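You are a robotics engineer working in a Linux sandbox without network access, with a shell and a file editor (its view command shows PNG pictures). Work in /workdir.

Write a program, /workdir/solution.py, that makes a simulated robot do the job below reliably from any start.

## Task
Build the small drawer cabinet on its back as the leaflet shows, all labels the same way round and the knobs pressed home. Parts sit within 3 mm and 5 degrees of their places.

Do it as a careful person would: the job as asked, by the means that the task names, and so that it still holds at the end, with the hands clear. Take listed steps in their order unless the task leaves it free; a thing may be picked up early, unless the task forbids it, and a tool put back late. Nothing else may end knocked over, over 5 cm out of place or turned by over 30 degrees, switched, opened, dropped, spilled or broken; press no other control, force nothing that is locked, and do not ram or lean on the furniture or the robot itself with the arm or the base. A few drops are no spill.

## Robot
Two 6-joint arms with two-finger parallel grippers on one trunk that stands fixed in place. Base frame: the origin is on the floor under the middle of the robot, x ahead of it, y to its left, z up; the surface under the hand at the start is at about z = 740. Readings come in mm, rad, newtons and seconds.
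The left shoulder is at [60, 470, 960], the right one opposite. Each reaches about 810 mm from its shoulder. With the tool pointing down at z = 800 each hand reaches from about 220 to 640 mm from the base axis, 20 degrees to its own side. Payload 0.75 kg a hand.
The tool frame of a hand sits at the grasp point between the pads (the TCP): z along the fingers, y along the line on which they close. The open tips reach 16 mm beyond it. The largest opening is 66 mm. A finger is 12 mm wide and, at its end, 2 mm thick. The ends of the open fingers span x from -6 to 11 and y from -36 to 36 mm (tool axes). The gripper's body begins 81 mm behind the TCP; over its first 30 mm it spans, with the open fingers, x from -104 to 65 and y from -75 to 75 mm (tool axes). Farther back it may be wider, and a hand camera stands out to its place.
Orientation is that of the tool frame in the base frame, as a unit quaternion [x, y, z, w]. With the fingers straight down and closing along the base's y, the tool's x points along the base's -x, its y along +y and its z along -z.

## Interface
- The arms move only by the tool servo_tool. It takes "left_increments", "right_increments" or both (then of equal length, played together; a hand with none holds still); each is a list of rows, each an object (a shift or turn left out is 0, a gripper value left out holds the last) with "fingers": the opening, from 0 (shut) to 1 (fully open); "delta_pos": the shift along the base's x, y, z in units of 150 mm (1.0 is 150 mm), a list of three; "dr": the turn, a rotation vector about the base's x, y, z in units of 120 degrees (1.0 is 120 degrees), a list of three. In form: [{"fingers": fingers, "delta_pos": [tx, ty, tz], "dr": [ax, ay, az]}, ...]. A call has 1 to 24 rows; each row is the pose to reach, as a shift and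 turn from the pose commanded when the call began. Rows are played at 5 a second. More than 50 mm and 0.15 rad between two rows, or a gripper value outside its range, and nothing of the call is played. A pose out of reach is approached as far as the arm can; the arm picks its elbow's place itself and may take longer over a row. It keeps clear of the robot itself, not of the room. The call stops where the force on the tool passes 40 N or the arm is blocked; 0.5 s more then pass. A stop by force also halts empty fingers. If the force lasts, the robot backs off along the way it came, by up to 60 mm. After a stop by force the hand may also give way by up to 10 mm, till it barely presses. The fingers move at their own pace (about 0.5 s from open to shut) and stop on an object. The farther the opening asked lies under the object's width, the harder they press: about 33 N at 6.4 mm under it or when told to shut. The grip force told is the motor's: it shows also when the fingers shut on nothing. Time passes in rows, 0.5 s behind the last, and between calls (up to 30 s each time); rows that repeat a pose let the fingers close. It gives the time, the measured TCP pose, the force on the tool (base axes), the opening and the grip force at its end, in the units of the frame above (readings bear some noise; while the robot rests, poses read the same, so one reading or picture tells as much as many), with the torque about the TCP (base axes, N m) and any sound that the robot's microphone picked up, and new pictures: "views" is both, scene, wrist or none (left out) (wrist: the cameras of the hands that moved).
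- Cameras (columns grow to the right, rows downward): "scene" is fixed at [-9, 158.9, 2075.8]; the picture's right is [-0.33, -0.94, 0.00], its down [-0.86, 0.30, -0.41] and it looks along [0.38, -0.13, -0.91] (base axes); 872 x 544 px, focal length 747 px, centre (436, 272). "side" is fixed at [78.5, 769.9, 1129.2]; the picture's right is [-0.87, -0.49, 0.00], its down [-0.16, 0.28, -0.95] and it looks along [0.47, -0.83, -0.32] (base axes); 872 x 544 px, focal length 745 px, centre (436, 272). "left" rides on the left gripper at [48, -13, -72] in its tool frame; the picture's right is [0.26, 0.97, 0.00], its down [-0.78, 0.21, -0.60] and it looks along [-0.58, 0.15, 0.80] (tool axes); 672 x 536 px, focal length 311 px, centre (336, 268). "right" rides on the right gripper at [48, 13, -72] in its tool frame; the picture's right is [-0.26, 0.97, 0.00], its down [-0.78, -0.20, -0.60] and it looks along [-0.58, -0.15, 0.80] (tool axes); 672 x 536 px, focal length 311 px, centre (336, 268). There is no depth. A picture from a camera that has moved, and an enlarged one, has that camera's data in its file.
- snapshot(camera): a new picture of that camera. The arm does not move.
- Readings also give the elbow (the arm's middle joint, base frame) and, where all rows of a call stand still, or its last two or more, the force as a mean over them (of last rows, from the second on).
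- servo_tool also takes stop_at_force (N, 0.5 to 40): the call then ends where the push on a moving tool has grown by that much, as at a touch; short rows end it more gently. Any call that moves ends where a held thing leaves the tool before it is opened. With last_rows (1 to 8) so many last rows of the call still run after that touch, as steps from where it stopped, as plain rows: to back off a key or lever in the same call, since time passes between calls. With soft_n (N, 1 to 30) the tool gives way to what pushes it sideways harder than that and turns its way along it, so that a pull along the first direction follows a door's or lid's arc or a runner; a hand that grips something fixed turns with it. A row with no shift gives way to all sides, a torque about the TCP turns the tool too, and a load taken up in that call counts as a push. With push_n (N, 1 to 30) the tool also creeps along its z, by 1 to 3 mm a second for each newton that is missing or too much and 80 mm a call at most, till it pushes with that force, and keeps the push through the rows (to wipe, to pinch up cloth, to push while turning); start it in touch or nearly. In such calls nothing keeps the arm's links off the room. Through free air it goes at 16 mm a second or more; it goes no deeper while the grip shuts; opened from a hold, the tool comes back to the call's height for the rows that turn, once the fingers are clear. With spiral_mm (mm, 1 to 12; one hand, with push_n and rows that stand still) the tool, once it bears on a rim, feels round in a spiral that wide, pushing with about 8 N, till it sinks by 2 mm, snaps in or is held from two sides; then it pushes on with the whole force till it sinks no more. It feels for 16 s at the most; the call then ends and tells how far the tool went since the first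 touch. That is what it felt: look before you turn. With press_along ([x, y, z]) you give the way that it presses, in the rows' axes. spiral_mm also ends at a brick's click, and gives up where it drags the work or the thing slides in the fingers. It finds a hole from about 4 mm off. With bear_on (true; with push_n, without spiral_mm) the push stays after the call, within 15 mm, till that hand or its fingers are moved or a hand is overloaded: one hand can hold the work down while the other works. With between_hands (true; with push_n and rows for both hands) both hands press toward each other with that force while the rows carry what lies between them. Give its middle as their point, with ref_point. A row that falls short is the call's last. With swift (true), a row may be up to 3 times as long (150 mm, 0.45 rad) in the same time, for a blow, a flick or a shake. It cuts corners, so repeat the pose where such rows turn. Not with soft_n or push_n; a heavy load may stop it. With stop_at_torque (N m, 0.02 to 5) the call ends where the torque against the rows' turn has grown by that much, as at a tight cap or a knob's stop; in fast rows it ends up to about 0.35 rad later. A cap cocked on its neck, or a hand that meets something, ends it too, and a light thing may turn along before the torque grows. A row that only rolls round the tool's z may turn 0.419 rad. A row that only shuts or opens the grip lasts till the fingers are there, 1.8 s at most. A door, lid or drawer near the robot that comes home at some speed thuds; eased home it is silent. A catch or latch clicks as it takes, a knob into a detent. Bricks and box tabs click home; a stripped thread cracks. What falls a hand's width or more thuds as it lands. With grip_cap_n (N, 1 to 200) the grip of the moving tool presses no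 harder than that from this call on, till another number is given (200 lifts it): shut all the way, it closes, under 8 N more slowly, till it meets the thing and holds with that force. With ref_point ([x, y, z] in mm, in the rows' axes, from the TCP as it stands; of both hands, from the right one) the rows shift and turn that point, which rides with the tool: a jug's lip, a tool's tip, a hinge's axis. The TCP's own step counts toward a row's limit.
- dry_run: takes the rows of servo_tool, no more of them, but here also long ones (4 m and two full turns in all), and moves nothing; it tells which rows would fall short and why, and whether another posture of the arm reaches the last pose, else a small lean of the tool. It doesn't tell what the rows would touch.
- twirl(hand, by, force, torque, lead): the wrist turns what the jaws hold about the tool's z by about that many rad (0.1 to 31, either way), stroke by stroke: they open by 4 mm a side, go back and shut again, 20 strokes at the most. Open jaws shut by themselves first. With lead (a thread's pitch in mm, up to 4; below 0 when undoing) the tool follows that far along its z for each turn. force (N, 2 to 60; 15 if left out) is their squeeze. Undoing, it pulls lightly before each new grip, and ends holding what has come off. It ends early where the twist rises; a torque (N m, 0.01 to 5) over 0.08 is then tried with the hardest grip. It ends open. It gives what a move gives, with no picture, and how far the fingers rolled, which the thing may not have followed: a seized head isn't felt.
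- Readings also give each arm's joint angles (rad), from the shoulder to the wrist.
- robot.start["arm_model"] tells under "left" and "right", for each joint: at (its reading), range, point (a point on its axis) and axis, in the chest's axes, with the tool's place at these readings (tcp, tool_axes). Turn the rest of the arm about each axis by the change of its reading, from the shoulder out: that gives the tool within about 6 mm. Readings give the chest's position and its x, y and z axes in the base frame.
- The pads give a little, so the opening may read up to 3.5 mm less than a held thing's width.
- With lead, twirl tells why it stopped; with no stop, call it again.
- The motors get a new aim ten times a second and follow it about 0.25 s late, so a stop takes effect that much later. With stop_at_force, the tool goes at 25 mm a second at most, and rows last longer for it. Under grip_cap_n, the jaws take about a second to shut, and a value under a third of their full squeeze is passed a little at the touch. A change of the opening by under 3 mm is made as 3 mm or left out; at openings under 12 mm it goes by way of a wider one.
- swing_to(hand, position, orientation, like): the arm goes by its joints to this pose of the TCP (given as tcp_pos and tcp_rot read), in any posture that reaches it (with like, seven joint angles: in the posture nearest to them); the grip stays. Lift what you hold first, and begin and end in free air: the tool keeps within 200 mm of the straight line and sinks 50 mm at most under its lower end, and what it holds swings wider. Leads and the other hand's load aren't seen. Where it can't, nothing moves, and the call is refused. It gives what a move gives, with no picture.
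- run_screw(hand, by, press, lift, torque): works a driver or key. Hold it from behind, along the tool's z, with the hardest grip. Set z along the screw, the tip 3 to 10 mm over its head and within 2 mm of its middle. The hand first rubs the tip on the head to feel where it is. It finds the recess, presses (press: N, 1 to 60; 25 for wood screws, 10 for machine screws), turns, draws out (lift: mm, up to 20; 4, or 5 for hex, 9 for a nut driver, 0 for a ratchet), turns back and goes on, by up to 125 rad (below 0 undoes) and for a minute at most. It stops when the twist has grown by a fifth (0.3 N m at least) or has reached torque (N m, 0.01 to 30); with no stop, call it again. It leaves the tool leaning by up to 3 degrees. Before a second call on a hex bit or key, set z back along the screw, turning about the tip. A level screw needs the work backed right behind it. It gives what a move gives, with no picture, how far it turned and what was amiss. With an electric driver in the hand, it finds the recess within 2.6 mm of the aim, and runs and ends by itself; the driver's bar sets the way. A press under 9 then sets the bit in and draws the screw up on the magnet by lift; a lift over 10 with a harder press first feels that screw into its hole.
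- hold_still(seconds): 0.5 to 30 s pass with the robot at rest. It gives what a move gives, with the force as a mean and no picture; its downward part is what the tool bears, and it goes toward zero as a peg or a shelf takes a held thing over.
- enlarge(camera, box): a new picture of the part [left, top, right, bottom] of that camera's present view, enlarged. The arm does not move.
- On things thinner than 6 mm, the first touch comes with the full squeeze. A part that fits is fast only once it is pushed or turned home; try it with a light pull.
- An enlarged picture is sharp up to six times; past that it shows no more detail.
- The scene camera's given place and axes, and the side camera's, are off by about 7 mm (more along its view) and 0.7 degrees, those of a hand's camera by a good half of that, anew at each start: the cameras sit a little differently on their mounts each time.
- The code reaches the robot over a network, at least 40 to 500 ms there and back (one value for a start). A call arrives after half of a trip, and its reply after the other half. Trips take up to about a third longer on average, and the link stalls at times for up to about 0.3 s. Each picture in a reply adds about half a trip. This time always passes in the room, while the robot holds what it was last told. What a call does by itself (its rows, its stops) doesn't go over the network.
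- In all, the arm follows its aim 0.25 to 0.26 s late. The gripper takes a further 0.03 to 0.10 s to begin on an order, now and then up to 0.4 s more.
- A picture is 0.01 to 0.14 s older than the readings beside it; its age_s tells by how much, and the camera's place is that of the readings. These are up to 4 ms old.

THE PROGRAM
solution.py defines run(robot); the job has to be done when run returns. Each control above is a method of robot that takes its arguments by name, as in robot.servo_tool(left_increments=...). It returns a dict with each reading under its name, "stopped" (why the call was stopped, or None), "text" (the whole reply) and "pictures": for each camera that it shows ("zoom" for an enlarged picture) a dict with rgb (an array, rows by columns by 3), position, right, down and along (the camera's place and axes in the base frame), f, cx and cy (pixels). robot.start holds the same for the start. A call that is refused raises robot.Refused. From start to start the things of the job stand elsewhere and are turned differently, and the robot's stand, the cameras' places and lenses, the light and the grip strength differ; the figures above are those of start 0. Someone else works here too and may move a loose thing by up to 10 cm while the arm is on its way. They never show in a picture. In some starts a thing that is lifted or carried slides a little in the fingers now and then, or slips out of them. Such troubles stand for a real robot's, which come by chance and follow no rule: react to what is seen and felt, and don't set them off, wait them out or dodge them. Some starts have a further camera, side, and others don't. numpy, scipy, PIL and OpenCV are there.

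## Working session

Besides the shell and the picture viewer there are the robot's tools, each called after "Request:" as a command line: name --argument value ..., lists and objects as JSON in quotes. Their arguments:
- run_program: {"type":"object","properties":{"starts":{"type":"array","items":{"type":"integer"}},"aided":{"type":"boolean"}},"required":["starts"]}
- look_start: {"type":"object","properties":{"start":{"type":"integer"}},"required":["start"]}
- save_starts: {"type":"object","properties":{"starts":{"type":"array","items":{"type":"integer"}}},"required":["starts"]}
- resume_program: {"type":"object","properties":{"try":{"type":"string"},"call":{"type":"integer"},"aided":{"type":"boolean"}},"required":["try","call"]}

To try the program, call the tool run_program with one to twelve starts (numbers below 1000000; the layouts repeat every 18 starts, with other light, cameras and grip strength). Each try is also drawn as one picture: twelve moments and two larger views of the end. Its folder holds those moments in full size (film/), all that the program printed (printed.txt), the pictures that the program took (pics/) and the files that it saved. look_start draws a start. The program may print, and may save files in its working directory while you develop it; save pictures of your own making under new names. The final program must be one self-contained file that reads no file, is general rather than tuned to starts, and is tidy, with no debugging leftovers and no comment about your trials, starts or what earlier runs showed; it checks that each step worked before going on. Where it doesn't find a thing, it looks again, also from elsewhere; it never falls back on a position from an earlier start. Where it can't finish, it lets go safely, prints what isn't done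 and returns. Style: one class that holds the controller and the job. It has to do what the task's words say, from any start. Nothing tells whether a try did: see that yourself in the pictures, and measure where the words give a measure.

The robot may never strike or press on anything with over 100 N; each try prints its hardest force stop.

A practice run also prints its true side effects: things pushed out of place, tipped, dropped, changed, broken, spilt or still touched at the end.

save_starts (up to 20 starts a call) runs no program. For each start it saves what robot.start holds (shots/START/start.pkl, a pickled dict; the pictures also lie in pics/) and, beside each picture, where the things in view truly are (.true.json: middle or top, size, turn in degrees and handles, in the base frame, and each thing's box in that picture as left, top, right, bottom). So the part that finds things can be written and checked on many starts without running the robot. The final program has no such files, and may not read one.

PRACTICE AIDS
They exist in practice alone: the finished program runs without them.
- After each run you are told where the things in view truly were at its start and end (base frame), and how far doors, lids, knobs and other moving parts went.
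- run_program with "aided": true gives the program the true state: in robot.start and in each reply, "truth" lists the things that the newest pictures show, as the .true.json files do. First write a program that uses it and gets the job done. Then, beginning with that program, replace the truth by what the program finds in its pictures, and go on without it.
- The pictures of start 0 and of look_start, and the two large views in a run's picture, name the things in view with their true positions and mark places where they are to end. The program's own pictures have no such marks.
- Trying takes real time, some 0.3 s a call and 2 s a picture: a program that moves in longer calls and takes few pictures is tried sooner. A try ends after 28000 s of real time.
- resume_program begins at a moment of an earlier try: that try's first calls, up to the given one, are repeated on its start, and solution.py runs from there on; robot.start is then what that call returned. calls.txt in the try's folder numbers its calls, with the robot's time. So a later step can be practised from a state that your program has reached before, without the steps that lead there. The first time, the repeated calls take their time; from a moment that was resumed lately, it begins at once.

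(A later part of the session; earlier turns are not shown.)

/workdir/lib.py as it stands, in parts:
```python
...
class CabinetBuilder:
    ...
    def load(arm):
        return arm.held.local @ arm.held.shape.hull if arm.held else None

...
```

```bash
cd /workdir && cat p/g_job.py p/z_run.py
```

```text
    # ------------------------------------------------------------------------ the survey

    def survey(self):
        """Finds everything on the table. What was not looked at stays out of bounds."""
        rack_views, views = [], []
        for y in 230, 160, 300, 230:
            self.look_round(self.left, [(470, y)] * 3, rack_views, (100, 150, 90))
            if self.find_rack(rack_views[-4:]):
                break
        else:
            raise Setback("the rack of panels is not to be found")
        self.look_round(self.right, TRAY_SIDE, views)
        for spots in [(600, -150), (600, -50), (600, 50)], [(680, -100), (680, 0), (680, 100)], []:
            leaflet = self.find_leaflet(self.album + rack_views + views)
            if leaflet.match > 0.7 and leaflet.shown > 300:
                self.add_thing("leaflet", LEAFLET, leaflet.local)
                self.unexplored = self.unexplored[:1]
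                break
            self.look_round(self.right, spots, views)
        self.find_drawers(views)
        tray = self.find_tray(self.album + views)
        if tray.match < 0.6:
            raise Setback("the tray is not to be found")
        self.tray = self.add_thing("tray", TRAY, tray.local)
        self.table_edge = self.find_table_edge(self.album + views)
        self.find_knobs(views)
        self.unexplored, self.album = boxes((at(self.rack.local)[0] + 130, 1000, 200, 900, TABLE, TABLE + 125)), []

    def loose(self, *kinds):
        return [t for t in self.things if t.shape.kind in kinds and t.parent is None]

    def forget(self, things):
        self.things = [t for t in self.things if not any(t is gone for gone in things)]

    def find_drawers(self, views):
        """Finds the drawers that are not in the cabinet, adding views where these leave doubt."""
        self.forget(self.loose("drawer"))
        for colour, shape, _, _ in sorted(DRAWERS, key=lambda row: ("blue", "red", "green", "yellow", "wide").index(row[0])):
            if any(t.name == colour + " drawer" for t in self.things):
                continue
            for spots in (), WHOLE_TABLE[:3], WHOLE_TABLE[3:], None:
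                trial = self.find_drawer(shape, colour, views, LOOSE_AREA)
                if trial and trial.match > 0.75 and trial.score > 150 and trial.lead > 30:
                    self.add_thing(colour + " drawer", shape, trial.local)
                    break
                if spots is None:
                    print(f"The {colour} drawer is not to be found.")
                    break
                self.look_round(self.right, ([apply(trial.local, 44 * Z)[0, :2]] * 2 if trial else []) + list(spots), views)

    def find_knobs(self, views):
        """Finds the knobs that are not in the cabinet. One that seems to lie about gets a look from near."""
        self.forget(self.loose("knob"))
        for T in self.find_standing_knobs(views):
            self.add_thing("knob", KNOB, T)
        missing = len(HOLES) - sum(t.shape is KNOB for t in self.things)
        for T in self.find_lying_knobs(views, LOOSE_AREA)[:missing + 3] if missing > 0 else []:
            view = self.look(self.right, corners(KNOB, T, 1.5) + 8 * Z, elevations=(65, 75, 88),
                             distances=(170, 210, 260), cost=lambda qs, cameras: 0.01 * norm(at(cameras) - at(T) - 150 * Z))
            knob = self.node(T, shape=KNOB)
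            if view and self.refit(view, knob) and knob.match > 0.72:
                self.add_thing("knob", KNOB, knob.local)
                missing -= 1
                if not missing:
                    break

    def survey_loose(self):
        """Looks anew for the drawers and knobs, which may have been moved."""
        kept, self.unexplored = self.unexplored, boxes((180, 1000, -900, 900, TABLE, TABLE + 125))
        try:
            views = self.look_round(self.right, TRAY_SIDE, [])
            self.find_drawers(views)
            self.find_knobs(views)
        finally:
            self.unexplored = kept

    # ------------------------------------------------------------------------ making room

    def free_spots(self, thing, rests, reserved):
        """Poses in which the thing can rest on the table or on the tray, clear of everything else."""
        x, y, angle = grid(np.arange(self.table_edge + 25, 660, 20), np.arange(-555, 0, 15), range(0, 360, 30))
        poses = (flat(x, y, self.floor(np.c_[x, y, 0 * x]), angle)[:, None] @ rests).reshape(-1, 4, 4)
        hulls = poses @ thing.shape.hull
        rims, bearing = apply(grown(hulls, 8), CUBE), apply(grown(hulls, 12), CUBE * 0.6)
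        level = (self.floor(bearing.reshape(-1, 3)).reshape(-1, 8) > TABLE).all(1)
        level |= gap(hulls[:, None], self.tray.local @ TRAY.hull) > 15
        others = np.concatenate([ROBOT_BODY, WALL, self.obstacles(skip=[thing, self.tray])[len(self.room):], reserved])
        room = gap(hulls[:, None], others)
        usable = level & (room > (22 if np.ptp(rims[0, :, 2]) > 80 else 10)) & (rims[..., 0].min(1) > self.table_edge + 5)
        return poses[usable], (norm(at(poses)[:, :2] - (430, -300)) / 400 - room / 60)[usable]

    def set_down(self, arm, T):
        self.bring(arm, shift(z=10) @ T)
        self.carry(arm, shift(z=-0.5) @ T, stride=2, free=False)
        thing = arm.held
        self.let_go(arm)
        thing.local = T

    def resting_ways(self, thing):
        """Ways for a drawer or knob to rest, best first, each with the grips that take it on from there."""
        if thing.shape is KNOB:
            return [(KNOB_LYING, LYING_KNOB_GRIPS)]
        place = next(cell for cell in CELLS if cell.name == thing.name)
        tools = self.site @ np.array([way.poses for way in place.ways])[:, None] @ place.grips.poses[:, None]
        fitting = self.ease(self.right, self.angles(self.right, tools)).min(-1).max(0) > 0.25
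        front, wall, *_ = drawer_carrying_grips(thing.shape)
        on_side = shift(z=23.5) @ turn(X, 90) @ shift(z=-44)
        on_end = shift(z=thing.shape.size[0] / 2) @ turn(Y, np.array([90, -90])) @ shift(z=-44)
        slanted = [chosen(grips, abs(grips.poses[:, 2, 2] + 0.7) < 0.1) for grips in (wall, front)]
        return [(np.eye(4), chosen(place.grips, fitting & (place.grips.cost < 0.25))), (on_side, slanted[0]),
                (on_end, slanted[1]), (on_side, chosen(wall, wall.cost < 0.15))]

    def plan_laying(self, thing, reserved=np.zeros((0, 4, 4))):
        """A grip for moving a drawer or knob to a free spot from which it can be taken on to its place, or None."""
        families = KNOB_CARRYING_GRIPS if thing.shape is KNOB else drawer_carrying_grips(thing.shape)
        options = [(arm, grips) for arm in self.arms for grips in families if self.access(arm, thing, grips)[0].max() > 0]
        for rests, next_grips in self.resting_ways(thing) if options else []:
            spots, costs = self.free_spots(thing, rests, reserved)
            if not len(spots) or not len(next_grips.poses):
                continue
            ease, room = np.concatenate([self.access(self.right, thing, next_grips, some, self.loose("drawer"))
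                                         for some in np.array_split(spots, len(spots) // 300 + 1)], 1)
            prospect = np.where(ease > 0.15, 2 * np.minimum(ease, 0.6) + 0.1 * room - next_grips.cost, -np.inf).max(1)
            good = prospect > -np.inf
            spots, costs = spots[good], (costs - prospect + 0.3 * self.random.random(len(costs)))[good]
            ways = shift(z=np.array([25, 0])) @ spots[:, None]
            plan = self.best_of(self.plan_grip(arm, thing, grips, ways, costs) for arm, grips in options)
            if plan:
                plan.spot = spots[plan.way]
                return plan
        return None

    def lay_anew(self, plan):
        self.take(plan)
        self.lift(plan.arm, 40)
        if plan.thing.shape is not KNOB:
            self.fit_held([self.shoot(plan.arm)], plan.thing)
        self.set_down(plan.arm, plan.spot)

    def fixtures(self):
        return np.concatenate([ROBOT_BODY] + [t.local @ t.shape.hull for t in self.loose("rack", "tray", "leaflet")])

    def drag_way(self, site):
        """Poses along which the board slides to the site without meeting anything fixed, or None."""
        start = self.board.local @ turn(Z, 180 * (site[:3, 0] @ self.board.local[:3, 0] < 0))
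        needed = min(gap(start @ BOARD.hull[None], self.fixtures())[0] - 1, 8)
        for attempt in range(300):
            via = between(start, site, self.random.uniform(0.2, 0.8))
            via = via @ flat(*self.random.normal(size=2) * min(attempt, 60), 0, self.random.normal() * min(attempt / 3, 25))
            way = np.concatenate([between(start, via, np.arange(6) / 6), between(via, site, np.arange(7) / 6)])
            if gap(way[:, None] @ BOARD.hull, self.fixtures()).min() >= needed and at(way)[:, 0].min() > self.table_edge + 55:
                return way @ inv(start) @ self.board.local
        return None

    def choose_site(self):
        """Where on the table the left arm reaches all of the carcass best, and the right arm all the cells."""
        x, y, angle = grid(range(310, 460, 12), range(-130, 80, 12), range(0, 360, 10))
        sites = np.concatenate([self.board.local @ turn(Z, np.array([0, 180])), flat(x, y, TABLE, angle)])
        overhang = self.table_edge - corners(BOARD, sites)[..., 0].min(1)
        usable = (gap(sites[:, None] @ BOARD.hull, self.fixtures()) > 14) & (overhang < 45) & (at(sites)[:, 0] > self.table_edge + 65)
        sites, merits = sites[usable], []
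        for arm, places in (self.left, CARCASS), (self.right, CELLS):
            for place in places:
                some, start = place.grips.few, 1
                if arm is self.left:
                    gone = self.loose("side") if place.shape is not SIDE else ()
                    start = np.max([self.access(arm, t, place.grips, gone=gone)[0][some] for t in self.candidates(place)], 0)
                tools = np.array([way.poses[[0, 5, -2]] for way in place.ways])[:, None] @ place.grips.poses[some, None]
                ease = np.minimum(start, [self.ease(arm, self.angles(arm, site @ tools)).min(-1) for site in sites])
                merits.append((2 * np.minimum(ease, 0.6) + 3 * np.minimum(ease, 0.1) - place.grips.cost[some]).max((1, 2)))
        turned = abs(wrap(heading(sites[:, :3, 0]) - heading(self.board.local[:3, 0]), 180))
        merit = (np.min(merits, 0) + np.mean(merits, 0) - turned / 300 - np.maximum(overhang[usable], 0) / 150
                 + 0.15 * sites[:, 0, 1])
        return next((site for site in sites[np.argsort(-merit)[:40]] if self.drag_way(site) is not None), self.board.local)

    def locate_board(self):
        points = apply(self.board.local @ shift(z=1), BOARD.points[::8])
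        for arm in self.right, self.left, self.right:
            view = self.look(arm, points, elevations=(60, 75, 88), distances=(260, 320), share=0.6,
                             cost=lambda qs, cameras: 0.3 * abs(qs - arm.q).sum(1) + self.random.random(len(qs)))
            last = flat(*at(self.board.local)[:2], TABLE, heading(self.board.local[:3, 0]))
            for T in [last] + self.search_board(view) if view else []:
                self.board.local = T @ turn(Z, 180 * (T[:3, 0] @ last[:3, 0] < 0))
                try:
                    return self.find_cabinet(view)
                except Setback:
                    self.board.local = last
        raise Setback("the board is not to be found")

    def drag_board(self, way):
        """Pinches the board's rim beside a groove and slides it along the way, or as much of it as one grip allows."""
        for count in 13, 9, 6, 4:
            plan = self.best_of(self.plan_grip(arm, self.board, BOARD_GRIPS, [way[:count]]) for arm in self.arms)
            if plan:
                break
        else:
            raise Setback("no way to take hold of the board")
        arm = plan.arm
        self.take(plan)
        height = shift(z=at(self.world(self.board))[2] - TABLE)
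        self.carry(arm, *height @ way[1:count], stride=4, free=False)
        for _ in range(2):
            lag = (at(way[count - 1]) - at(self.world(self.board))) * (1, 1, 0)
            self.glide(arm, pose(place=np.clip(lag, -15, 15)) @ self.tool_at(arm, arm.aim), stride=3, free=False)
        self.glide(arm, arm.tool.local, free=False)
        self.let_go(arm)
        arm.fingers = FULL_OPENING
        self.locate_board()

    def place_board(self):
        """Takes one step toward having the board at its site. Tells whether it is there."""
        if self.site is None:
            self.site = self.choose_site()
        if self.site[:3, 0] @ self.board.local[:3, 0] < 0:
            self.board.local = self.board.local @ turn(Z, 180)
        there = norm(corners(BOARD, self.site) - corners(BOARD, self.board.local)).max() < 13
        way = self.board.local[None] if there else self.drag_way(self.site)
        if way is None:
            self.site = None
            raise Setback("no way to slide the board")
        swept = (way[:, None] @ BOARD.hull)[:, 0]
        in_the_way = [t for t in self.loose("drawer", "knob") if not (t.shape is KNOB and t.local[2, 2] > 0.99)
                      and gap(t.local @ t.shape.hull[None], swept)[0] < (3 if there else 10)]
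        plan = next(filter(None, (self.plan_laying(thing, swept) for thing in in_the_way)), None)
        if plan:
            self.lay_anew(plan)
        elif not there:
            self.drag_board(way)
            if in_the_way:
                self.survey_loose()
        return there and not plan

    # ------------------------------------------------------------------------ the job

    def candidates(self, place):
        return [t for t in self.loose(place.shape.kind) if t.name == place.name]

    def plan_mounting(self, place):
        ways = self.board.local @ np.array([way.poses for way in place.ways])
        plans = []
        for thing in self.candidates(place):
            grips = LYING_KNOB_GRIPS if thing.shape is KNOB and thing.local[2, 2] < 0.99 else place.grips
            if grips is not LYING_KNOB_GRIPS or gap(thing.local @ KNOB.hull[None], self.tray.local @ TRAY.hull)[0] > 3 or at(thing.local)[2] > TABLE + TRAY_TOP:
                plans += [self.plan_grip(arm, thing, grips, ways, place.costs) for arm in self.arms]
        plan = self.best_of(plans)
        if plan:
            plan.place = place
        return plan

    def mount_one(self, places):
        """Takes one step toward filling these places. Tells whether all are filled."""
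        places = [place for place in places if not any(place is done for done in self.done)]
        if not places:
            return True
        plan = next((arm.grip for arm in self.arms if arm.held), None)
        if plan is None:
            # A panel with little choice gets the first pick from the rack; a drawer that is easy makes room.
            plans = [plan for plan in map(self.plan_mounting, places[:1] if places[0].shape is KNOB else places) if plan]
            plan = (max if places[0].shape.kind == "drawer" else min)(plans, key=lambda plan: plan.merit, default=None)
            if (plan is None or plan.ease < 0.2) and places[0].shape.kind in ("drawer", "knob"):
                things = [thing for place in places for thing in self.candidates(place) if thing.moves < 4]
                detour = next(filter(None, map(self.plan_laying, sorted(things, key=lambda t: t.moves))), None)
                if detour:
                    detour.thing.moves += 1
                    self.lay_anew(detour)
                    return False
            if plan is None:
                raise Setback(f"no {places[0].name} can be taken up")
            self.take(plan)
            self.lift(plan.arm, 60)
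        (self.insert_knob if plan.place.shape is KNOB else self.insert)(plan.arm, plan.place, plan.place.ways[plan.way])
        self.done.append(plan.place)
        return False

    def recover(self):
        """Gets the hands into free air, and looks anew at whatever may have moved."""
        for arm in self.arms:
            if not arm.in_step:
                self.resync(arm)
            if arm.held and not (self.grips_it(arm) and hasattr(arm.grip, "place")):
                self.let_go(arm)
            elif arm.held:
                self.lift(arm, 100, stride=4, free=False)
            elif self.clearance(arm, arm.q[None])[0] < 20:
                self.set_fingers(arm, max(arm.opening, arm.grip.opening if arm.grip else 0))
                self.draw_back(arm, free=False)
            arm.fingers = 0 if arm.held else FULL_OPENING
        if not any(arm.held for arm in self.arms):
            self.locate_board()
            self.survey_loose()

    def persist(self, step, *arguments):
        """Repeats a step until it tells that it is through; after a setback it looks again and goes on."""
        self.setbacks = 0
        for _ in range(40):
            try:
                if step(*arguments):
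                    return
            except Setback as setback:
                print(f"Setback: {setback}.")
                self.setbacks += 1
                if self.setbacks > 4:
                    raise
                self.recover()
        raise Setback("the work does not get on")

    def build(self):
        try:
            self.calibrate()
            self.survey()
            self.persist(self.place_board)
            for places in CARCASS[:2], CARCASS[2:4], CARCASS[4:5], CARCASS[5:6], CARCASS[6:], CELLS, HOLES:
                self.persist(self.mount_one, places)
        except Setback as setback:
            print(f"Stopped: {setback}.")
        for arm in self.arms:
            self.park(arm)

def run(robot):
    CabinetBuilder(robot).build()
```

```bash
cd /workdir && cat devkit.py; cat x/full.py; cat mk.sh; cat t/lg.py; ls t x
```

```text
# ============================================================================ DEV ONLY
import pickle, time, os, traceback, glob
np.set_printoptions(precision=2, suppress=True, linewidth=200)
LOGFILE = None
def note(*a):
    if LOGFILE:
        with open(LOGFILE, 'a') as f: print(*a, file=f)
    else: print(*a, flush=True)
class Spy:
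    def __init__(s, robot, n=0):
        s.r, s.start, s.Refused, s.n, s.log, s.truth, s.clock = robot, robot.start, robot.Refused, n, [], {}, 0
        s.note(robot.start)
    def note(s, r):
        s.clock = r.get('clock', s.clock)
        if r.get('truth'): s.truth = r['truth']
    def __getattr__(s, name):
        def call(**kw):
            try: r = getattr(s.r, name)(**kw)
            except s.Refused as e: note(f'[{s.n}] REFUSED', name, str(e)[:200]); s.log.append(dict(n=s.n, name=name, refused=str(e), pics={})); raise
            s.n += 1; s.note(r)
            s.log.append(dict(n=s.n, name=name, r={k: v for k, v in r.items() if k not in ('pictures', 'arm_model')},
                              pics={c: {k: v for k, v in p.items() if k != 'rgb'} for c, p in r.get('pictures', {}).items()}))
            if r.get('stopped'): note(f'[{s.n}] STOPPED', r['stopped'])
            for line in r['text'].split('\n'):
                if line.strip() and line.split(':')[0] not in r and 'picture' not in line and 'truth' not in line and not r.get('stopped'): note(f'[{s.n}] text:', line[:200])
            return r
        return call
def strip(v):
    d = dict(vars(v)); d.pop('smooth', None); d['rgb'] = cv2.imencode('.png', d['rgb'])[1]; d['local'] = d['local'] if d['parent'] is None else d['parent'].local @ d['local']; d['parent'] = None; return d
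def unstrip(d):
    v = Record(**d); v.rgb = cv2.imdecode(d['rgb'], 1); v.smooth = cv2.GaussianBlur(v.rgb.astype(np.float32), (0, 0), 0.7); return v
def montage(name, ims, nc=2, sc=1.0):
    ims = [cv2.resize(i, None, fx=sc, fy=sc, interpolation=cv2.INTER_AREA) if sc != 1 else i for i in ims]
    h = max(i.shape[0] for i in ims); w = max(i.shape[1] for i in ims); W = np.zeros((h * ((len(ims) + nc - 1) // nc), w * nc, 3), np.uint8)
    for k, i in enumerate(ims): W[(k // nc) * h:(k // nc) * h + i.shape[0], (k % nc) * w:(k % nc) * w + i.shape[1]] = i
    cv2.imwrite(name, W[..., ::-1])
SHAPES = {k: v for k, v in list(globals().items()) if isinstance(v, Record) and hasattr(v, 'hull')}
class Pk(pickle.Pickler):
    def persistent_id(s, o):
        for k, v in SHAPES.items():
            if o is v: return ('shape', k)
        for k, v in enumerate(PLACES):
            if o is v: return ('place', k)
    def reducer_override(s, o):
        return NotImplemented
class Upk(pickle.Unpickler):
    def persistent_load(s, p): return (SHAPES if p[0] == 'shape' else PLACES)[p[1]]
class Dev(CabinetBuilder):
    def say(s, *a): note(f'[{s.robot.n} t={s.robot.clock:.0f}]', *a)
    def play(s, arm, path, *a, **k):
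        q0=arm.q; r=CabinetBuilder.play(s, arm, path, *a, **k)
        if s.robot.log: s.robot.log[-1]['m']=dict(arm=arm.name,sent=arm.sent,read=arm.q-arm.offsets,q0=q0-arm.offsets,slack=arm.slack,aim=arm.aim-arm.offsets,held=bool(arm.held))
        return r
    def checkpoint(s, name, **extra):
        d = {k: v for k, v in vars(s).items() if k != 'robot'}; d['_n'] = s.robot.n; d['_x'] = extra; d['_truth'] = s.robot.truth
        with open(f'ck_{name}.pkl', 'wb') as f: Pk(f).dump(d)
    @classmethod
    def restore(cls, path, robot=None):
        s = cls.__new__(cls); s.__dict__.update(Upk(open(path, 'rb')).load())
        s.robot = Spy(robot, s._n) if robot else Record(n=0, clock=0)
        if not (abs(s.room - WALL).max((1, 2)) < 1).any(): s.room = np.concatenate([s.room, WALL])
        for t in s.things: t.moves = getattr(t, "moves", 0)
        return s
    def draw(s, view, things=None, scale=1, screens=False):
        im = cv2.resize(view.rgb, None, fx=scale, fy=scale, interpolation=cv2.INTER_CUBIC)
        things = s.things if things is None else things
        solid = np.concatenate([s.world(t, view) @ t.shape.solid for t in list(s.things) + list(things)] + [view.screens])
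        for t in things:
            e = s.edge_samples(view, t, solid, 3)
            if e:
                ok = (abs(e.place[:, 3]) < 1.3) & (e.weight[:, 3] > 0)
                for p, o in zip(s.project(view.lens, s.world(view), e.points), ok):
                    cv2.circle(im, tuple(int(((c + .5) * scale - .5) * 16) for c in p), 14, (255, 0, 255) if o else (0, 255, 255), -1, cv2.LINE_AA, 4)
        if screens:
            for box in apply(inv(s.world(view)) @ view.screens, CUBE):
                if box[:, 2].min() > 3:
                    p = box @ view.lens.T; cv2.polylines(im, [cv2.convexHull((p[:, :2] / p[:, 2:] * scale).astype(np.int32))], True, (255, 128, 0), 1)
        return im
D6 = np.array([1, 1, 1, 57.3, 57.3, 57.3])
def six(A, B): return (untwist(inv(A) @ B) * D6).round(1)
class Full(Dev):
    """The job with a log line for each step and a checkpoint before each."""
    HOOK = None
    def ck(s, name):
        if not s.HOOK: s.checkpoint(f'{s.robot.n:04d}'); s.say('CK', name)
    def calibrate(s):
        if not s.sightings: Dev.calibrate(s); s.say('calibrated', len(s.sightings), [a.tips_sighting is not None for a in s.arms], at(s.board.local).round(), heading(s.board.local[:3, 0]).round()); s.ck('cal')
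    def survey(s):
        if not s.tray: Dev.survey(s); s.tell()
    def survey_loose(s): Dev.survey_loose(s); s.tell()
    def tell(s): s.say('loose:', *[f"{t.name[:3]}({t.local[0,3]:.0f},{t.local[1,3]:.0f},{t.local[2,2]:.1f})" for t in s.loose('drawer', 'knob')])
    def place_board(s):
        if s.done: return True
        s.ck('board'); r = Dev.place_board(s); s.say('board', r, at(s.board.local).round(), heading(s.board.local[:3, 0]).round(), 'site', at(s.site).round(), heading(s.site[:3, 0]).round()); return r
    def mount_one(s, places):
        if not all(any(p is q for q in s.done) for p in places) and not any(a.held for a in s.arms): s.ck(f'{len(s.done)} done')
        return Dev.mount_one(s, places)
    def take(s, g):
        T = s.world(g.thing); s.say('take', g.thing.name, g.arm.name, f'merit {g.merit:.1f} lean {np.degrees(np.arccos(np.clip(-(T @ g.pose)[2, 2], -1, 1))):.0f}', at(T).round(), 'for', at(g.place.ways[g.way].home).round() if hasattr(g, 'place') else '-')
        try: Dev.take(s, g)
        finally: s.say('  taken: open', g.arm.opening, 'moved', six(T, s.world(g.thing)))
    def refit(s, view, t):
        T = t.local; r = Dev.refit(s, view, t); s.say('  refit', t.name, r, round(t.match, 2), six(T, t.local)); return r
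    def set_down(s, arm, T): s.say('set down', at(T).round(), T[:3, 2]); Dev.set_down(s, arm, T)
    def watch(s, arm, target):
        b, t = s.board.local, arm.held.local; Dev.watch(s, arm, target)
        s.say('  watch: board', six(b, s.board.local), 'held', six(t, arm.held.local), round(arm.held.match, 2), arm.held.shown)
    def lead_in(s, arm, place, way, board):
        r = Dev.lead_in(s, arm, place, way, board); s.say('  lead_in', r, six(board @ way.home, s.world(arm.held))); return r
    def latch_in(s, arm, way, board):
        r = Dev.latch_in(s, arm, way, board); s.say('  latch_in', r, six(board @ way.home, s.world(arm.held))); return r
    def misplacement(s, views, t):
        r = Dev.misplacement(s, views, t); s.say('  misplaced', round(r, 1), round(t.match, 2), t.shown, six(t.home, t.local)); return r
    def tap(s, arm, T):
        r = Dev.tap(s, arm, T); s.say('  tap', round(r, 1)); return r
    def press_home(s, arm, point):
        r = Dev.press_home(s, arm, point); s.say('  press', r); return r
    def recover(s): s.say('RECOVER'); Dev.recover(s)
PLACES = CARCASS + CELLS + HOLES
class Replay:
    """Plays the replies of an earlier try back."""
    class Refused(Exception): pass
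    def __init__(s, folder, n):
        log = pickle.load(open(folder + '/log.pkl', 'rb')); files = sorted(glob.glob(folder + '/pics/*.png'), key=lambda f: int(os.path.basename(f).split('_')[0]))
        for e in log[::-1]:
            for c in list(e['pics'])[::-1]: e['pics'][c]['file'] = files.pop()
        s.log, s.start = [e for e in log if e['n'] > n or e['n'] == n and 'refused' in e], {}
    def __getattr__(s, name):
        def call(**kw):
            if not s.log: raise EOFError
            e = s.log.pop(0); assert e['name'] == name, (e['n'], e['name'], name)
            if 'refused' in e: raise s.Refused(e['refused'])
            return dict(e['r'], pictures={c: dict(p, rgb=cv2.imread(p['file'])[..., ::-1].copy()) for c, p in e['pics'].items()})
        return call
def replay(folder, n, cls=None):
    d = (cls or Full).restore(f'{folder}/ck_{n:04d}.pkl', Replay(folder, n)); d.HOOK = True; return d
def run(robot):
    global LOGFILE
    LOGFILE = 'log.txt'
    d = Full.restore(RESUME, robot) if RESUME else Full(Spy(robot))
    try: experiment(d)
    except Exception: traceback.print_exc(limit=-3); d.say('FAILED'); d.checkpoint('fail')
    print('done', len(d.done), 'of 17; calls', d.robot.n, 'cpu', round(time.process_time()))
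    pickle.dump(d.robot.log, open('log.pkl', 'wb'))
RESUME = None
def experiment(d):
    d.build()
#!/bin/bash
# mk.sh [experiment file] [resume checkpoint]: builds lib.py (offline) and solution.py
cd /workdir
cat p/[a-y]_*.py devkit.py > lib.py
if [ -z "$1" ]; then cat p/[a-z]_*.py > solution.py; else cat lib.py "$1" > solution.py; fi
if [ -n "$2" ]; then echo "RESUME = '/workdir/$2'" >> solution.py; python -c "
from lib import *
print('resume at call', Dev.restore('$2')._n)"; fi
python -m py_compile solution.py
import sys,pickle,numpy as np
np.set_printoptions(precision=1,suppress=True,linewidth=200)
run,a,b=sys.argv[1],int(sys.argv[2]),int(sys.argv[3]); last={}
for e in pickle.load(open(f'/workdir/runs/{run}/log.pkl','rb')):
    r=e.get('r',{}); ch=[]
    for k,t in enumerate(r.get('truth') or []):
        c=np.array(t['centre']); L=last.setdefault(t['name'],[])
        if not any(np.linalg.norm(c-o)<2 for o in L): L.append(c); ch.append(f"{t['name'][:9]}{c.round()}/{t.get('turn',t.get('turn_deg',''))}")
    if a<=e['n']<=b:
        m=e.get('m'); s=''
        if m: n=m['arm']; s=f"{n[0]} {np.array(r[n+'_tcp_pos'])} F{np.array(r[n+'_contact_force']).round()} o{r[n+'_opening']} lag{((m['sent']-m['read'])*1000).round()}"
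        print(e['n'],e['name'][:5],round(r.get('clock',0)),s,*ch)
t:
all1.py
dg10.py
dg2.py
dg3.py
diag.py
dr0.py
dr1.py
dr2.py
dr3.py
dr4.py
dr5.py
ed.py
fix6.py
fr.py
fr2.py
fr3.py
kn0.py
kn1.py
lag.py
leaf.py
lg.py
lk.py
log.py
o1.txt
ortho.py
plan1.py
r1.py
r2.py
r3.py
r4.py
rack.py
reach.py
sim.py
simA.txt
simB.txt
simall.sh
site0.pkl
site1.pkl
site10.pkl
site12.pkl
site13.pkl
site14.pkl
site15.pkl
site17.pkl
site2.pkl
site4.pkl
site6.pkl
site8.pkl
stiff.py
things0.pkl
things1.pkl
things10.pkl
things12.pkl
things13.pkl
things14.pkl
things15.pkl
things17.pkl
things2.pkl
things4.pkl
things6.pkl
things8.pkl
tips.pkl
tips.py
tips2.py
tips3.py
tips4.py
tipsv.pkl
v8.pkl
w1.py

x:
cal.py
e1.py
e10.py
e11.py
e12.py
e13.py
e14.py
e15.py
e2.py
e3.py
e4.py
e5.py
e6.py
e7.py
e8.py
e9.py
fr.py
full.py
survey.py
```

```bash
cd /workdir && cat runs/040_start14/log.txt | tail -40; ls runs/040_start14
```

```text
[480 t=1180] CK 10 done
[480 t=1180] take wide drawer right merit 1.9 lean 0 [ 449. -315.  752.] for [  0. -54.  12.]
[483 t=1187]   refit wide drawer True 1.0 [-0.1  1.  -0.3 -0.  -0.2 -0.1]
[486 t=1193]   taken: open 46.5 moved [ 0.9  0.3 -0.5 -0.  -0.6  0.2]
[491 t=1206]   watch: board [ 0.  -0.2  0.2  0.  -0.  -0. ] held [-1.7  0.1 -0.3  0.1  0.4 -0.1] 0.95 136
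[501 t=1232]   lead_in True [-0.8 -1.7 13.2 -0.4  0.2 -0.1]
[505 t=1238]   misplaced 2.4 0.75 155 [ 1.8  0.5  1.3 -0.  -0.5 -0.1]
[505 t=1238] CK 11 done
[505 t=1238] take red drawer right merit 4.1 lean 20 [ 654. -360.  763.] for -
[508 t=1253]   refit red drawer True 0.94 [-0.7 -1.2  0.6  0.1 -0.1 -0.7]
[512 t=1260]   taken: open 3.1 moved [-1.4 -1.1  1.6 -0.1 -0.1 -0.8]
[514 t=1263] set down [ 429. -301.  776.] [ 0. -1.  0.]
[520 t=1281] CK 11 done
[520 t=1281] take red drawer right merit 4.6 lean 20 [ 429. -301.  776.] for -
[523 t=1293]   refit red drawer True 0.91 [ 0.2 -0.7 -0.8  0.1 -0.4  0.6]
[526 t=1299]   taken: open 3.1 moved [ 0.9 -0.4 -1.   0.2 -0.6  0.8]
[528 t=1301] set down [ 429. -270.  752.] [0. 0. 1.]
[534 t=1318] CK 11 done
[534 t=1318] take red drawer right merit 1.7 lean 10 [ 429. -270.  752.] for [-47.  54.  12.]
[537 t=1326]   refit red drawer True 1.0 [-1.5  1.7 -0.9 -0.1  0.  -0.8]
[540 t=1332]   taken: open 46.2 moved [-2.7  3.3 -0.7  0.1  0.1 -1.2]
[544 t=1341]   watch: board [ 0.6 -0.  -0.1 -0.1  0.  -0.2] held [-0.3 -2.3  0.3 -1.4  0.1  0.7] 0.98 201
[554 t=1370]   lead_in True [-1.5 -1.6 14.9 -0.4  0.3  0.2]
[558 t=1376]   misplaced 4.0 0.99 134 [ 2.6 -0.5  3.2  0.1 -0.6  0. ]
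[564 t=1382]   misplaced 1.0 0.88 538 [-0.1 -0.2  0.3  0.2 -0.3 -0.1]
[564 t=1382] CK 12 done
[564 t=1382] take knob right merit 2.3 lean 0 [ 329. -253.  746.] for [  0. -54.  94.]
[566 t=1387]   refit knob True 0.93 [0.  0.2 0.  0.  0.  0. ]
[571 t=1395]   taken: open 16.4 moved [-0.3  0.1 -0.4  0.3  0.2  0.2]
[578 t=1413]   tap 4.4
[582 t=1425]   tap 5.4
[587 t=1436]   tap 4.8
[592 t=1448]   tap 4.7
[596 t=1458]   tap 4.3
[601] STOPPED stopped in row 3 (right hand): the force on the tool passed its limit at 40 N (the readings are from after the stop); the commanded pose is now the measured one
[601 t=1465] RECOVER
[614 t=1490]   tap -1.7
[618 t=1500]   tap 0.0
[625 t=1511]   press False
[627 t=1515] RECOVER
calls.txt
ck_0049.pkl
ck_0070.pkl
ck_0085.pkl
ck_0113.pkl
ck_0179.pkl
ck_0255.pkl
ck_0286.pkl
ck_0318.pkl
ck_0356.pkl
ck_0389.pkl
ck_0414.pkl
ck_0439.pkl
ck_0468.pkl
ck_0480.pkl
ck_0505.pkl
ck_0520.pkl
ck_0534.pkl
ck_0564.pkl
film
film.png
log.pkl
log.txt
pics
printed.txt
solution.py
```

```bash
cd /workdir && python t/lg.py 040_start14 570 630; python - <<'E'
import pickle
L=pickle.load(open('runs/040_start14/log.pkl','rb'))
for e in L:
    if e['n'] in (573,574,601): print(e['n'],e['name'],[ (t['name'],t['centre']) for t in e.get('r',{}).get('truth',[])]); 
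E
ls runs/040_start14/pics | tail -12
```

```text
570 servo 1394 r [ 336.4 -252.8  776.7] F[0. 2. 3.] o31.9 lag[ -7.  -4.   0.   8.  -1. -10.]
571 servo 1395 r [ 336.2 -253.1  776.3] F[-1. -2.  6.] o16.4 lag[-2. -4. -2. -4.  2.  7.]
572 servo 1398 r [ 335.3 -254.5  835.6] F[-1. -0. -5.] o16.4 lag[ -3. -25. -16.   3.   5.  -5.] wooden kn[ 333. -256.  818.]/
573 servo 1402 r [280.9  10.2 901.6] F[-0.  3.  3.] o16.4 lag[-1. -4. -7. -1.  1. -3.] wooden kn[281.   4. 885.]/
574 servo 1404 r [281.5  11.5 886.2] F[1. 1. 3.] o16.4 lag[-2. -7. -0. -1. -2.  4.] wooden kn[282.   6. 870.]/
575 snaps 0 
576 enlar 0 
577 servo 1410 r [276.8  -0.3 874.6] F[ 6. 12. -2.] o16.4 lag[ -1. -36.  -2.  -1.   1.   2.] wooden kn[278.  -6. 858.]/
578 servo 1413 r [277.2  -0.3 868.9] F[ 2.  2. 13.] o16.4 lag[-1.  3.  4.  1. -7.  3.] wooden kn[278.  -6. 852.]/
579 servo 1416  wooden kn[278.  -7. 854.]/
580 servo 1420 r [280.7   7.8 871.2] F[ -5. -10.  -0.] o16.4 lag[  1.  -8. -16.   3.   6.   1.] wooden kn[281.   2. 855.]/
581 servo 1421 r [280.3   8.6 874.4] F[ 4.  7. -1.] o16.4 lag[  2. -37. -12.   2.  -1.  -0.] wooden kn[281.   3. 858.]/
582 servo 1425 r [280.5   9.4 868.3] F[-0. -3. 11.] o16.4 lag[ 2.  4.  4. -1. -9. -2.] wooden kn[281.   3. 852.]/
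583 servo 1430 r [279.7   8.8 872. ] F[-4. -9. -0.] o16.4 lag[  1.  -8. -14.   2.   2.  -1.]
584 servo 1431 r [278.6   9.1 872.2] F[-1. -4. -1.] o16.4 lag[ -0. -23. -14.   1.   0.  -0.] wooden kn[279.   3. 856.]/
585 servo 1432 r [280.    9.7 873.7] F[ 1.  2. -2.] o16.4 lag[ -2. -36. -16.   0.   1.   3.]
586 servo 1433 r [279.7   9.3 872.9] F[-3. -7.  0.] o16.4 lag[ -3.  -7. -13.   4.   2.  -2.]
587 servo 1436 r [280.4  11.1 867.7] F[ 2.  3. 12.] o16.4 lag[-4.  3.  4.  3. -2. -6.]
588 servo 1440 r [280.3   8.7 873.5] F[ 4.  8. -2.] o16.4 lag[ -4. -36.  -3.   1.   6.  -6.]
589 servo 1442 r [281.6   7.3 873.6] F[-2. -2. -0.] o16.4 lag[ -1. -14.  -6.  -0.   6.   0.] wooden kn[282.   0. 857.]/
590 servo 1443 r [281.5   7.1 871.9] F[-2. -6.  0.] o16.4 lag[  5.  -7. -13.  -1.   4.   6.]
591 servo 1444 r [280.3   8.  873.3] F[ 4.  8. -2.] o16.4 lag[  4. -37.  -7.  -0.  -0.   7.]
592 servo 1448 r [279.6  10.3 867.6] F[ 3.  4. 12.] o16.4 lag[ 0.  3.  4. -0. -1.  1.]
593 servo 1453 r [279.9   9.7 870.9] F[-3. -7. -1.] o16.4 lag[ -2. -11. -12.  -1.   2.   4.]
594 servo 1454 r [280.3   9.8 873.7] F[ 4.  9. -2.] o16.4 lag[ -2. -37.  -9.  -2.   1.   4.]
595 servo 1456 r [280.7  10.  873.8] F[-2. -4.  1.] o16.4 lag[ -3.  -5. -15.  -1.   5.  -2.]
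596 servo 1458 r [281.7  10.4 867.2] F[-0.  0. 10.] o16.4 lag[-2.  3.  4.  2. -5. -2.]
597 servo 1460 r [281.8  11.  866.6] F[-1. -3. 14.] o16.4 lag[-4. 10. 14.  3.  1. -2.]
598 servo 1461 r [282.4  11.4 864.7] F[ 1.  5. 16.] o16.4 lag[-3. 20. 14.  1. 12. -0.]
599 servo 1462 r [282.1  11.2 863.4] F[ 3.  9. 19.] o16.4 lag[-4. 27. 16.  2. 15. -1.]
600 servo 1464 r [282.1  10.8 861.1] F[ 5.  9. 20.] o16.4 lag[-3. 29. 24.  0. 10.  0.] yellow dr[365. -78. 796.]/
601 servo 1465 
602 swing 1466 
603 servo 1470  wooden kn[282.   2. 899.]/
604 servo 1473 r [280.9   8.7 953. ] F[ 0.  1. -4.] o13.9 lag[  2. -38. -16.   3.   4.  -0.] wooden kn[282.   3. 950.]/
605 servo 1475 r [279.9   9.6 899.7] F[ 0. -0.  3.] o13.9 lag[ 2. -8. -2.  0. -3. -2.] wooden kn[281.   4. 897.]/
606 servo 1476 r [280.4  10.3 885.4] F[2. 2. 4.] o13.9 lag[ 1. -8.  1.  3. -3. -1.] wooden kn[281.   5. 883.]/
607 snaps 0 
608 enlar 0 
609 servo 1482 r [276.1  -0.1 875. ] F[ 5. 12. -1.] o13.9 lag[ -5. -35.  -3.   6.  -3.   1.] wooden kn[277.  -5. 872.]/
610 servo 1483 r [277.    0.6 874.4] F[-2. -5.  1.] o13.9 lag[ -3.  -4. -16.   3.   3.   2.]
611 servo 1484 r [276.9  -1.  872.6] F[-4. -9. -1.] o13.9 lag[ -2.  -9. -12.   1.  -1.  -0.] wooden kn[278.  -6. 870.]/
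612 servo 1485 r [276.9  -0.6 873.2] F[ 2.  4. -3.] o13.9 lag[ -2. -41.   1.   3.  -9.  -0.]
613 servo 1486 r [277.4   0.4 875.2] F[ 4.  9. -2.] o13.9 lag[ -1. -37.  -1.   2.  -4.   1.]
614 servo 1490 r [276.4  -0.5 862.5] F[-1.  0.  3.] o13.9 lag[ 0. -8. -0. -2. -5.  4.] wooden kn[277.  -6. 860.]/
615 servo 1495 r [280.1   7.9 865.8] F[ -4. -10.  -1.] o13.9 lag[  4.  -2. -26.  -5.   9.   7.] wooden kn[281.   3. 863.]/
616 servo 1496 r [280.9   9.6 866.7] F[-6. -9. -1.] o13.9 lag[  4.  -4. -22.  -6.   9.   9.]
617 servo 1497 r [280.6   9.8 866.4] F[ -4. -10.  -1.] o13.9 lag[  2.  -7. -17.  -1.   5.   5.] wooden kn[281.   5. 864.]/
618 servo 1500 r [280.3   9.1 856.6] F[0. 1. 2.] o13.9 lag[ -3.   1. -12.   5.   7.  -1.] wooden kn[281.   4. 854.]/
619 servo 1501 r [279.5   9.2 854.3] F[ 1.  4. 15.] o13.9 lag[ 0.  8.  8. -4. -1.  4.]
620 servo 1503 r [279.5   9.2 854.3] F[ 1. -0. 18.] o13.9 lag[-1. 20. 10. -3.  3.  5.]
621 servo 1504 r [279.5   9.2 854.3] F[ 1.  1. 24.] o13.9 lag[-2. 28. 15. -1.  3.  5.]
622 servo 1505 r [279.5   9.1 854.3] F[-0.  0. 26.] o13.9 lag[-2. 36. 20.  1.  3.  5.]
623 servo 1507 r [279.6   9.1 854.2] F[ 1.  4. 32.] o13.9 lag[-3. 45. 24. -0.  5.  6.]
624 servo 1508 r [279.6   9.  854.2] F[-0. -1. 31.] o13.9 lag[-3. 51. 27.  0.  5.  4.]
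625 servo 1511 r [280.5  10.  858.8] F[ 1.  2. -4.] o13.9 lag[  2. -37. -10.  -3.  -4.   0.] wooden kn[281.   5. 856.]/
626 servo 1513 r [280.7  10.8 859.9] F[ 2.  6. -2.] o31.0 lag[  2. -36.  -7.  -4.  -5.   1.] wooden kn[305.  33. 852.]/
627 servo 1515 r [279.3  11.  900.3] F[ 1. -0. -4.] o31.0 lag[  0. -38. -13.   1.  -1.   3.]
628 servo 1520 r [ 304.3 -400.6 1011.6] F[4. 1. 2.] o66.0 lag[ -4. -11.  -2.   2.   2.   3.]
573 servo_tool [('grooved back board', [332.0, -15.0, 746.0]), ('housed side panel', [366.0, 75.0, 792.0]), ('housed side panel', [298.0, -104.0, 792.0]), ('slotted panel', [357.0, -24.0, 796.0]), ('short upright', [357.0, -25.0, 796.0]), ('plain panel', [256.0, 14.0, 796.0]), ('plain panel', [307.0, -5.0, 796.0]), ('plain panel', [408.0, -43.0, 796.0]), ('red drawer box', [399.0, 10.0, 796.0]), ('yellow drawer box', [366.0, -78.0, 796.0]), ('green drawer box', [349.0, 30.0, 796.0]), ('blue drawer box', [315.0, -59.0, 796.0]), ('wide drawer box', [282.0, 5.0, 796.0]), ('wooden knob', [281.0, 4.0, 885.0]), ('wooden knob', [336.0, -305.0, 758.0]), ('wooden knob', [338.0, -355.0, 758.0])]
574 servo_tool [('grooved back board', [332.0, -15.0, 746.0]), ('housed side panel', [366.0, 75.0, 792.0]), ('housed side panel', [298.0, -104.0, 792.0]), ('slotted panel', [357.0, -24.0, 796.0]), ('short upright', [357.0, -25.0, 796.0]), ('plain panel', [256.0, 14.0, 796.0]), ('plain panel', [307.0, -5.0, 796.0]), ('plain panel', [408.0, -43.0, 796.0]), ('red drawer box', [399.0, 10.0, 796.0]), ('yellow drawer box', [366.0, -78.0, 796.0]), ('green drawer box', [349.0, 30.0, 796.0]), ('blue drawer box', [315.0, -59.0, 796.0]), ('wide drawer box', [282.0, 5.0, 796.0]), ('wooden knob', [282.0, 6.0, 870.0]), ('wooden knob', [336.0, -305.0, 758.0]), ('wooden knob', [338.0, -355.0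, 758.0])]
601 servo_tool [('grooved back board', [332.0, -15.0, 746.0]), ('housed side panel', [366.0, 75.0, 792.0]), ('housed side panel', [298.0, -105.0, 792.0]), ('slotted panel', [357.0, -25.0, 796.0]), ('short upright', [357.0, -25.0, 796.0]), ('plain panel', [256.0, 14.0, 796.0]), ('plain panel', [307.0, -5.0, 796.0]), ('plain panel', [408.0, -43.0, 796.0]), ('red drawer box', [399.0, 10.0, 796.0]), ('yellow drawer box', [365.0, -78.0, 796.0]), ('green drawer box', [349.0, 30.0, 796.0]), ('blue drawer box', [315.0, -59.0, 796.0]), ('wide drawer box', [281.0, 4.0, 796.0]), ('wooden knob', [282.0, 4.0, 852.0]), ('wooden knob', [336.0, -305.0, 758.0]), ('wooden knob', [338.0, -355.0, 758.0])]
621_zoom.json
621_zoom.png
623_right.json
623_right.png
632_right.json
632_right.png
633_zoom.json
633_zoom.png
665_right.json
665_right.png
666_zoom.json
666_zoom.png
```

```bash
cd /workdir && cat x/e15.py; grep -l spiral x/*.py runs/*/calls.txt 2>/dev/null; cat runs/040_start14/calls.txt | sed -n 595,603p | cut -c1-250
```

```text
D6=np.array([1,1,1,57.3,57.3,57.3])
def experiment(d):
    L,R=d.left,d.right; ims=[]
    for n,(t,dr) in enumerate(zip(d.knobs[::-1],d.drawers.values())):
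        g=pinches([0],[0],19,18,32,tolerance=0.7); g.poses=(turn(Z,np.arange(0,360,20))@g.poses[0]); g.cost=np.zeros(18)
        ways=[d.world(dr)@flat(0,0,82,a)@shift(z=np.array([30,0])) for a in range(0,360,20)]
        grip,w,merit=d.plan_grip(R,t,g,ways)
        before=t.local; v=d.take(R,t,grip)
        d.say('knob',n,round(merit,2),'open',R.opening,round(t.match,2),(at(inv(before)@d.world(t))).round(1))
        d.glide(R,shift(z=30)@R.tool.local)
        H=ways[w][1]
        d.travel(R,d.angles(R,shift(z=35)@H@inv(t.local))); d.carry(R,shift(z=18)@H,stride=3)
        v=d.shoot(R); b0,t0,r0=d.board.local,t.local,dr.local
        d.fit([v],d.cabinet(),[(d.board,freedom(3,.01,1,.002))])
        z=d.shoot(R,apply(d.world(dr),CUBE*(30,30,10)+92*Z))
        d.fit([v,z],[dr],[(dr,freedom(1.5,.005,.5,.002))],FINE)
        ring_=d.node(np.eye(4),t,shape=KNOB); d.fit([z],[ring_],[(ring_,freedom(2,.001,.5))],hiding=[])
        ims.append(d.draw(z,[dr,ring_]))
        d.say('  board',(untwist(inv(b0)@d.board.local)*D6).round(1),'drawer',(untwist(inv(r0)@dr.local)*D6).round(1),round(dr.match,2),'ring',at(t.local@ring_.local)-at(t.local),round(ring_.match,2))
        H=pose(H[:3,:3],apply(d.world(dr),82*Z)[0])
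        d.carry(R,shift(z=11)@H,stride=2); d.settle(R,shift(z=11)@H@inv(t.local),apply(t.local,0*Z),0.5,2.5)
        def push(f,z=0):
            r=d.glide(R,d.loaded(R,shift(z=z)@H@inv(t.local),at(H),-f*Z),stride=2,free=False)
            return f"{f}:{(at(d.world(t))-at(H)).round(1)}/{-0+r['right_contact_force'][2]:.0f}"
        d.say('  ',push(0,4),push(0.5),push(2))
        ims.append(d.shoot(R,apply(d.world(dr),CUBE*(30,30,10)+92*Z)).rgb)
        try: d.say('  ',*[push(f) for f in (5,9,13,17,21,25)])
        except Setback as e: d.say(e)
        ims.append(d.shoot(R,apply(d.world(dr),CUBE*(30,30,10)+92*Z)).rgb)
        d.say('  back',push(0))
        d.let_go(R,32,dr); t.local=shift(z=82)
        if n==0: d.checkpoint('knob0')
    montage('e2.png',ims,6,0.45)
    d.checkpoint('knobs')
595 1455.7 s servo_tool
596 1458.4 s servo_tool
597 1459.8 s servo_tool
598 1461.3 s servo_tool
599 1462.5 s servo_tool
600 1463.8 s servo_tool
601 1465.2 s servo_tool
602 1466.1 s swing_to
603 1469.5 s servo_tool
```

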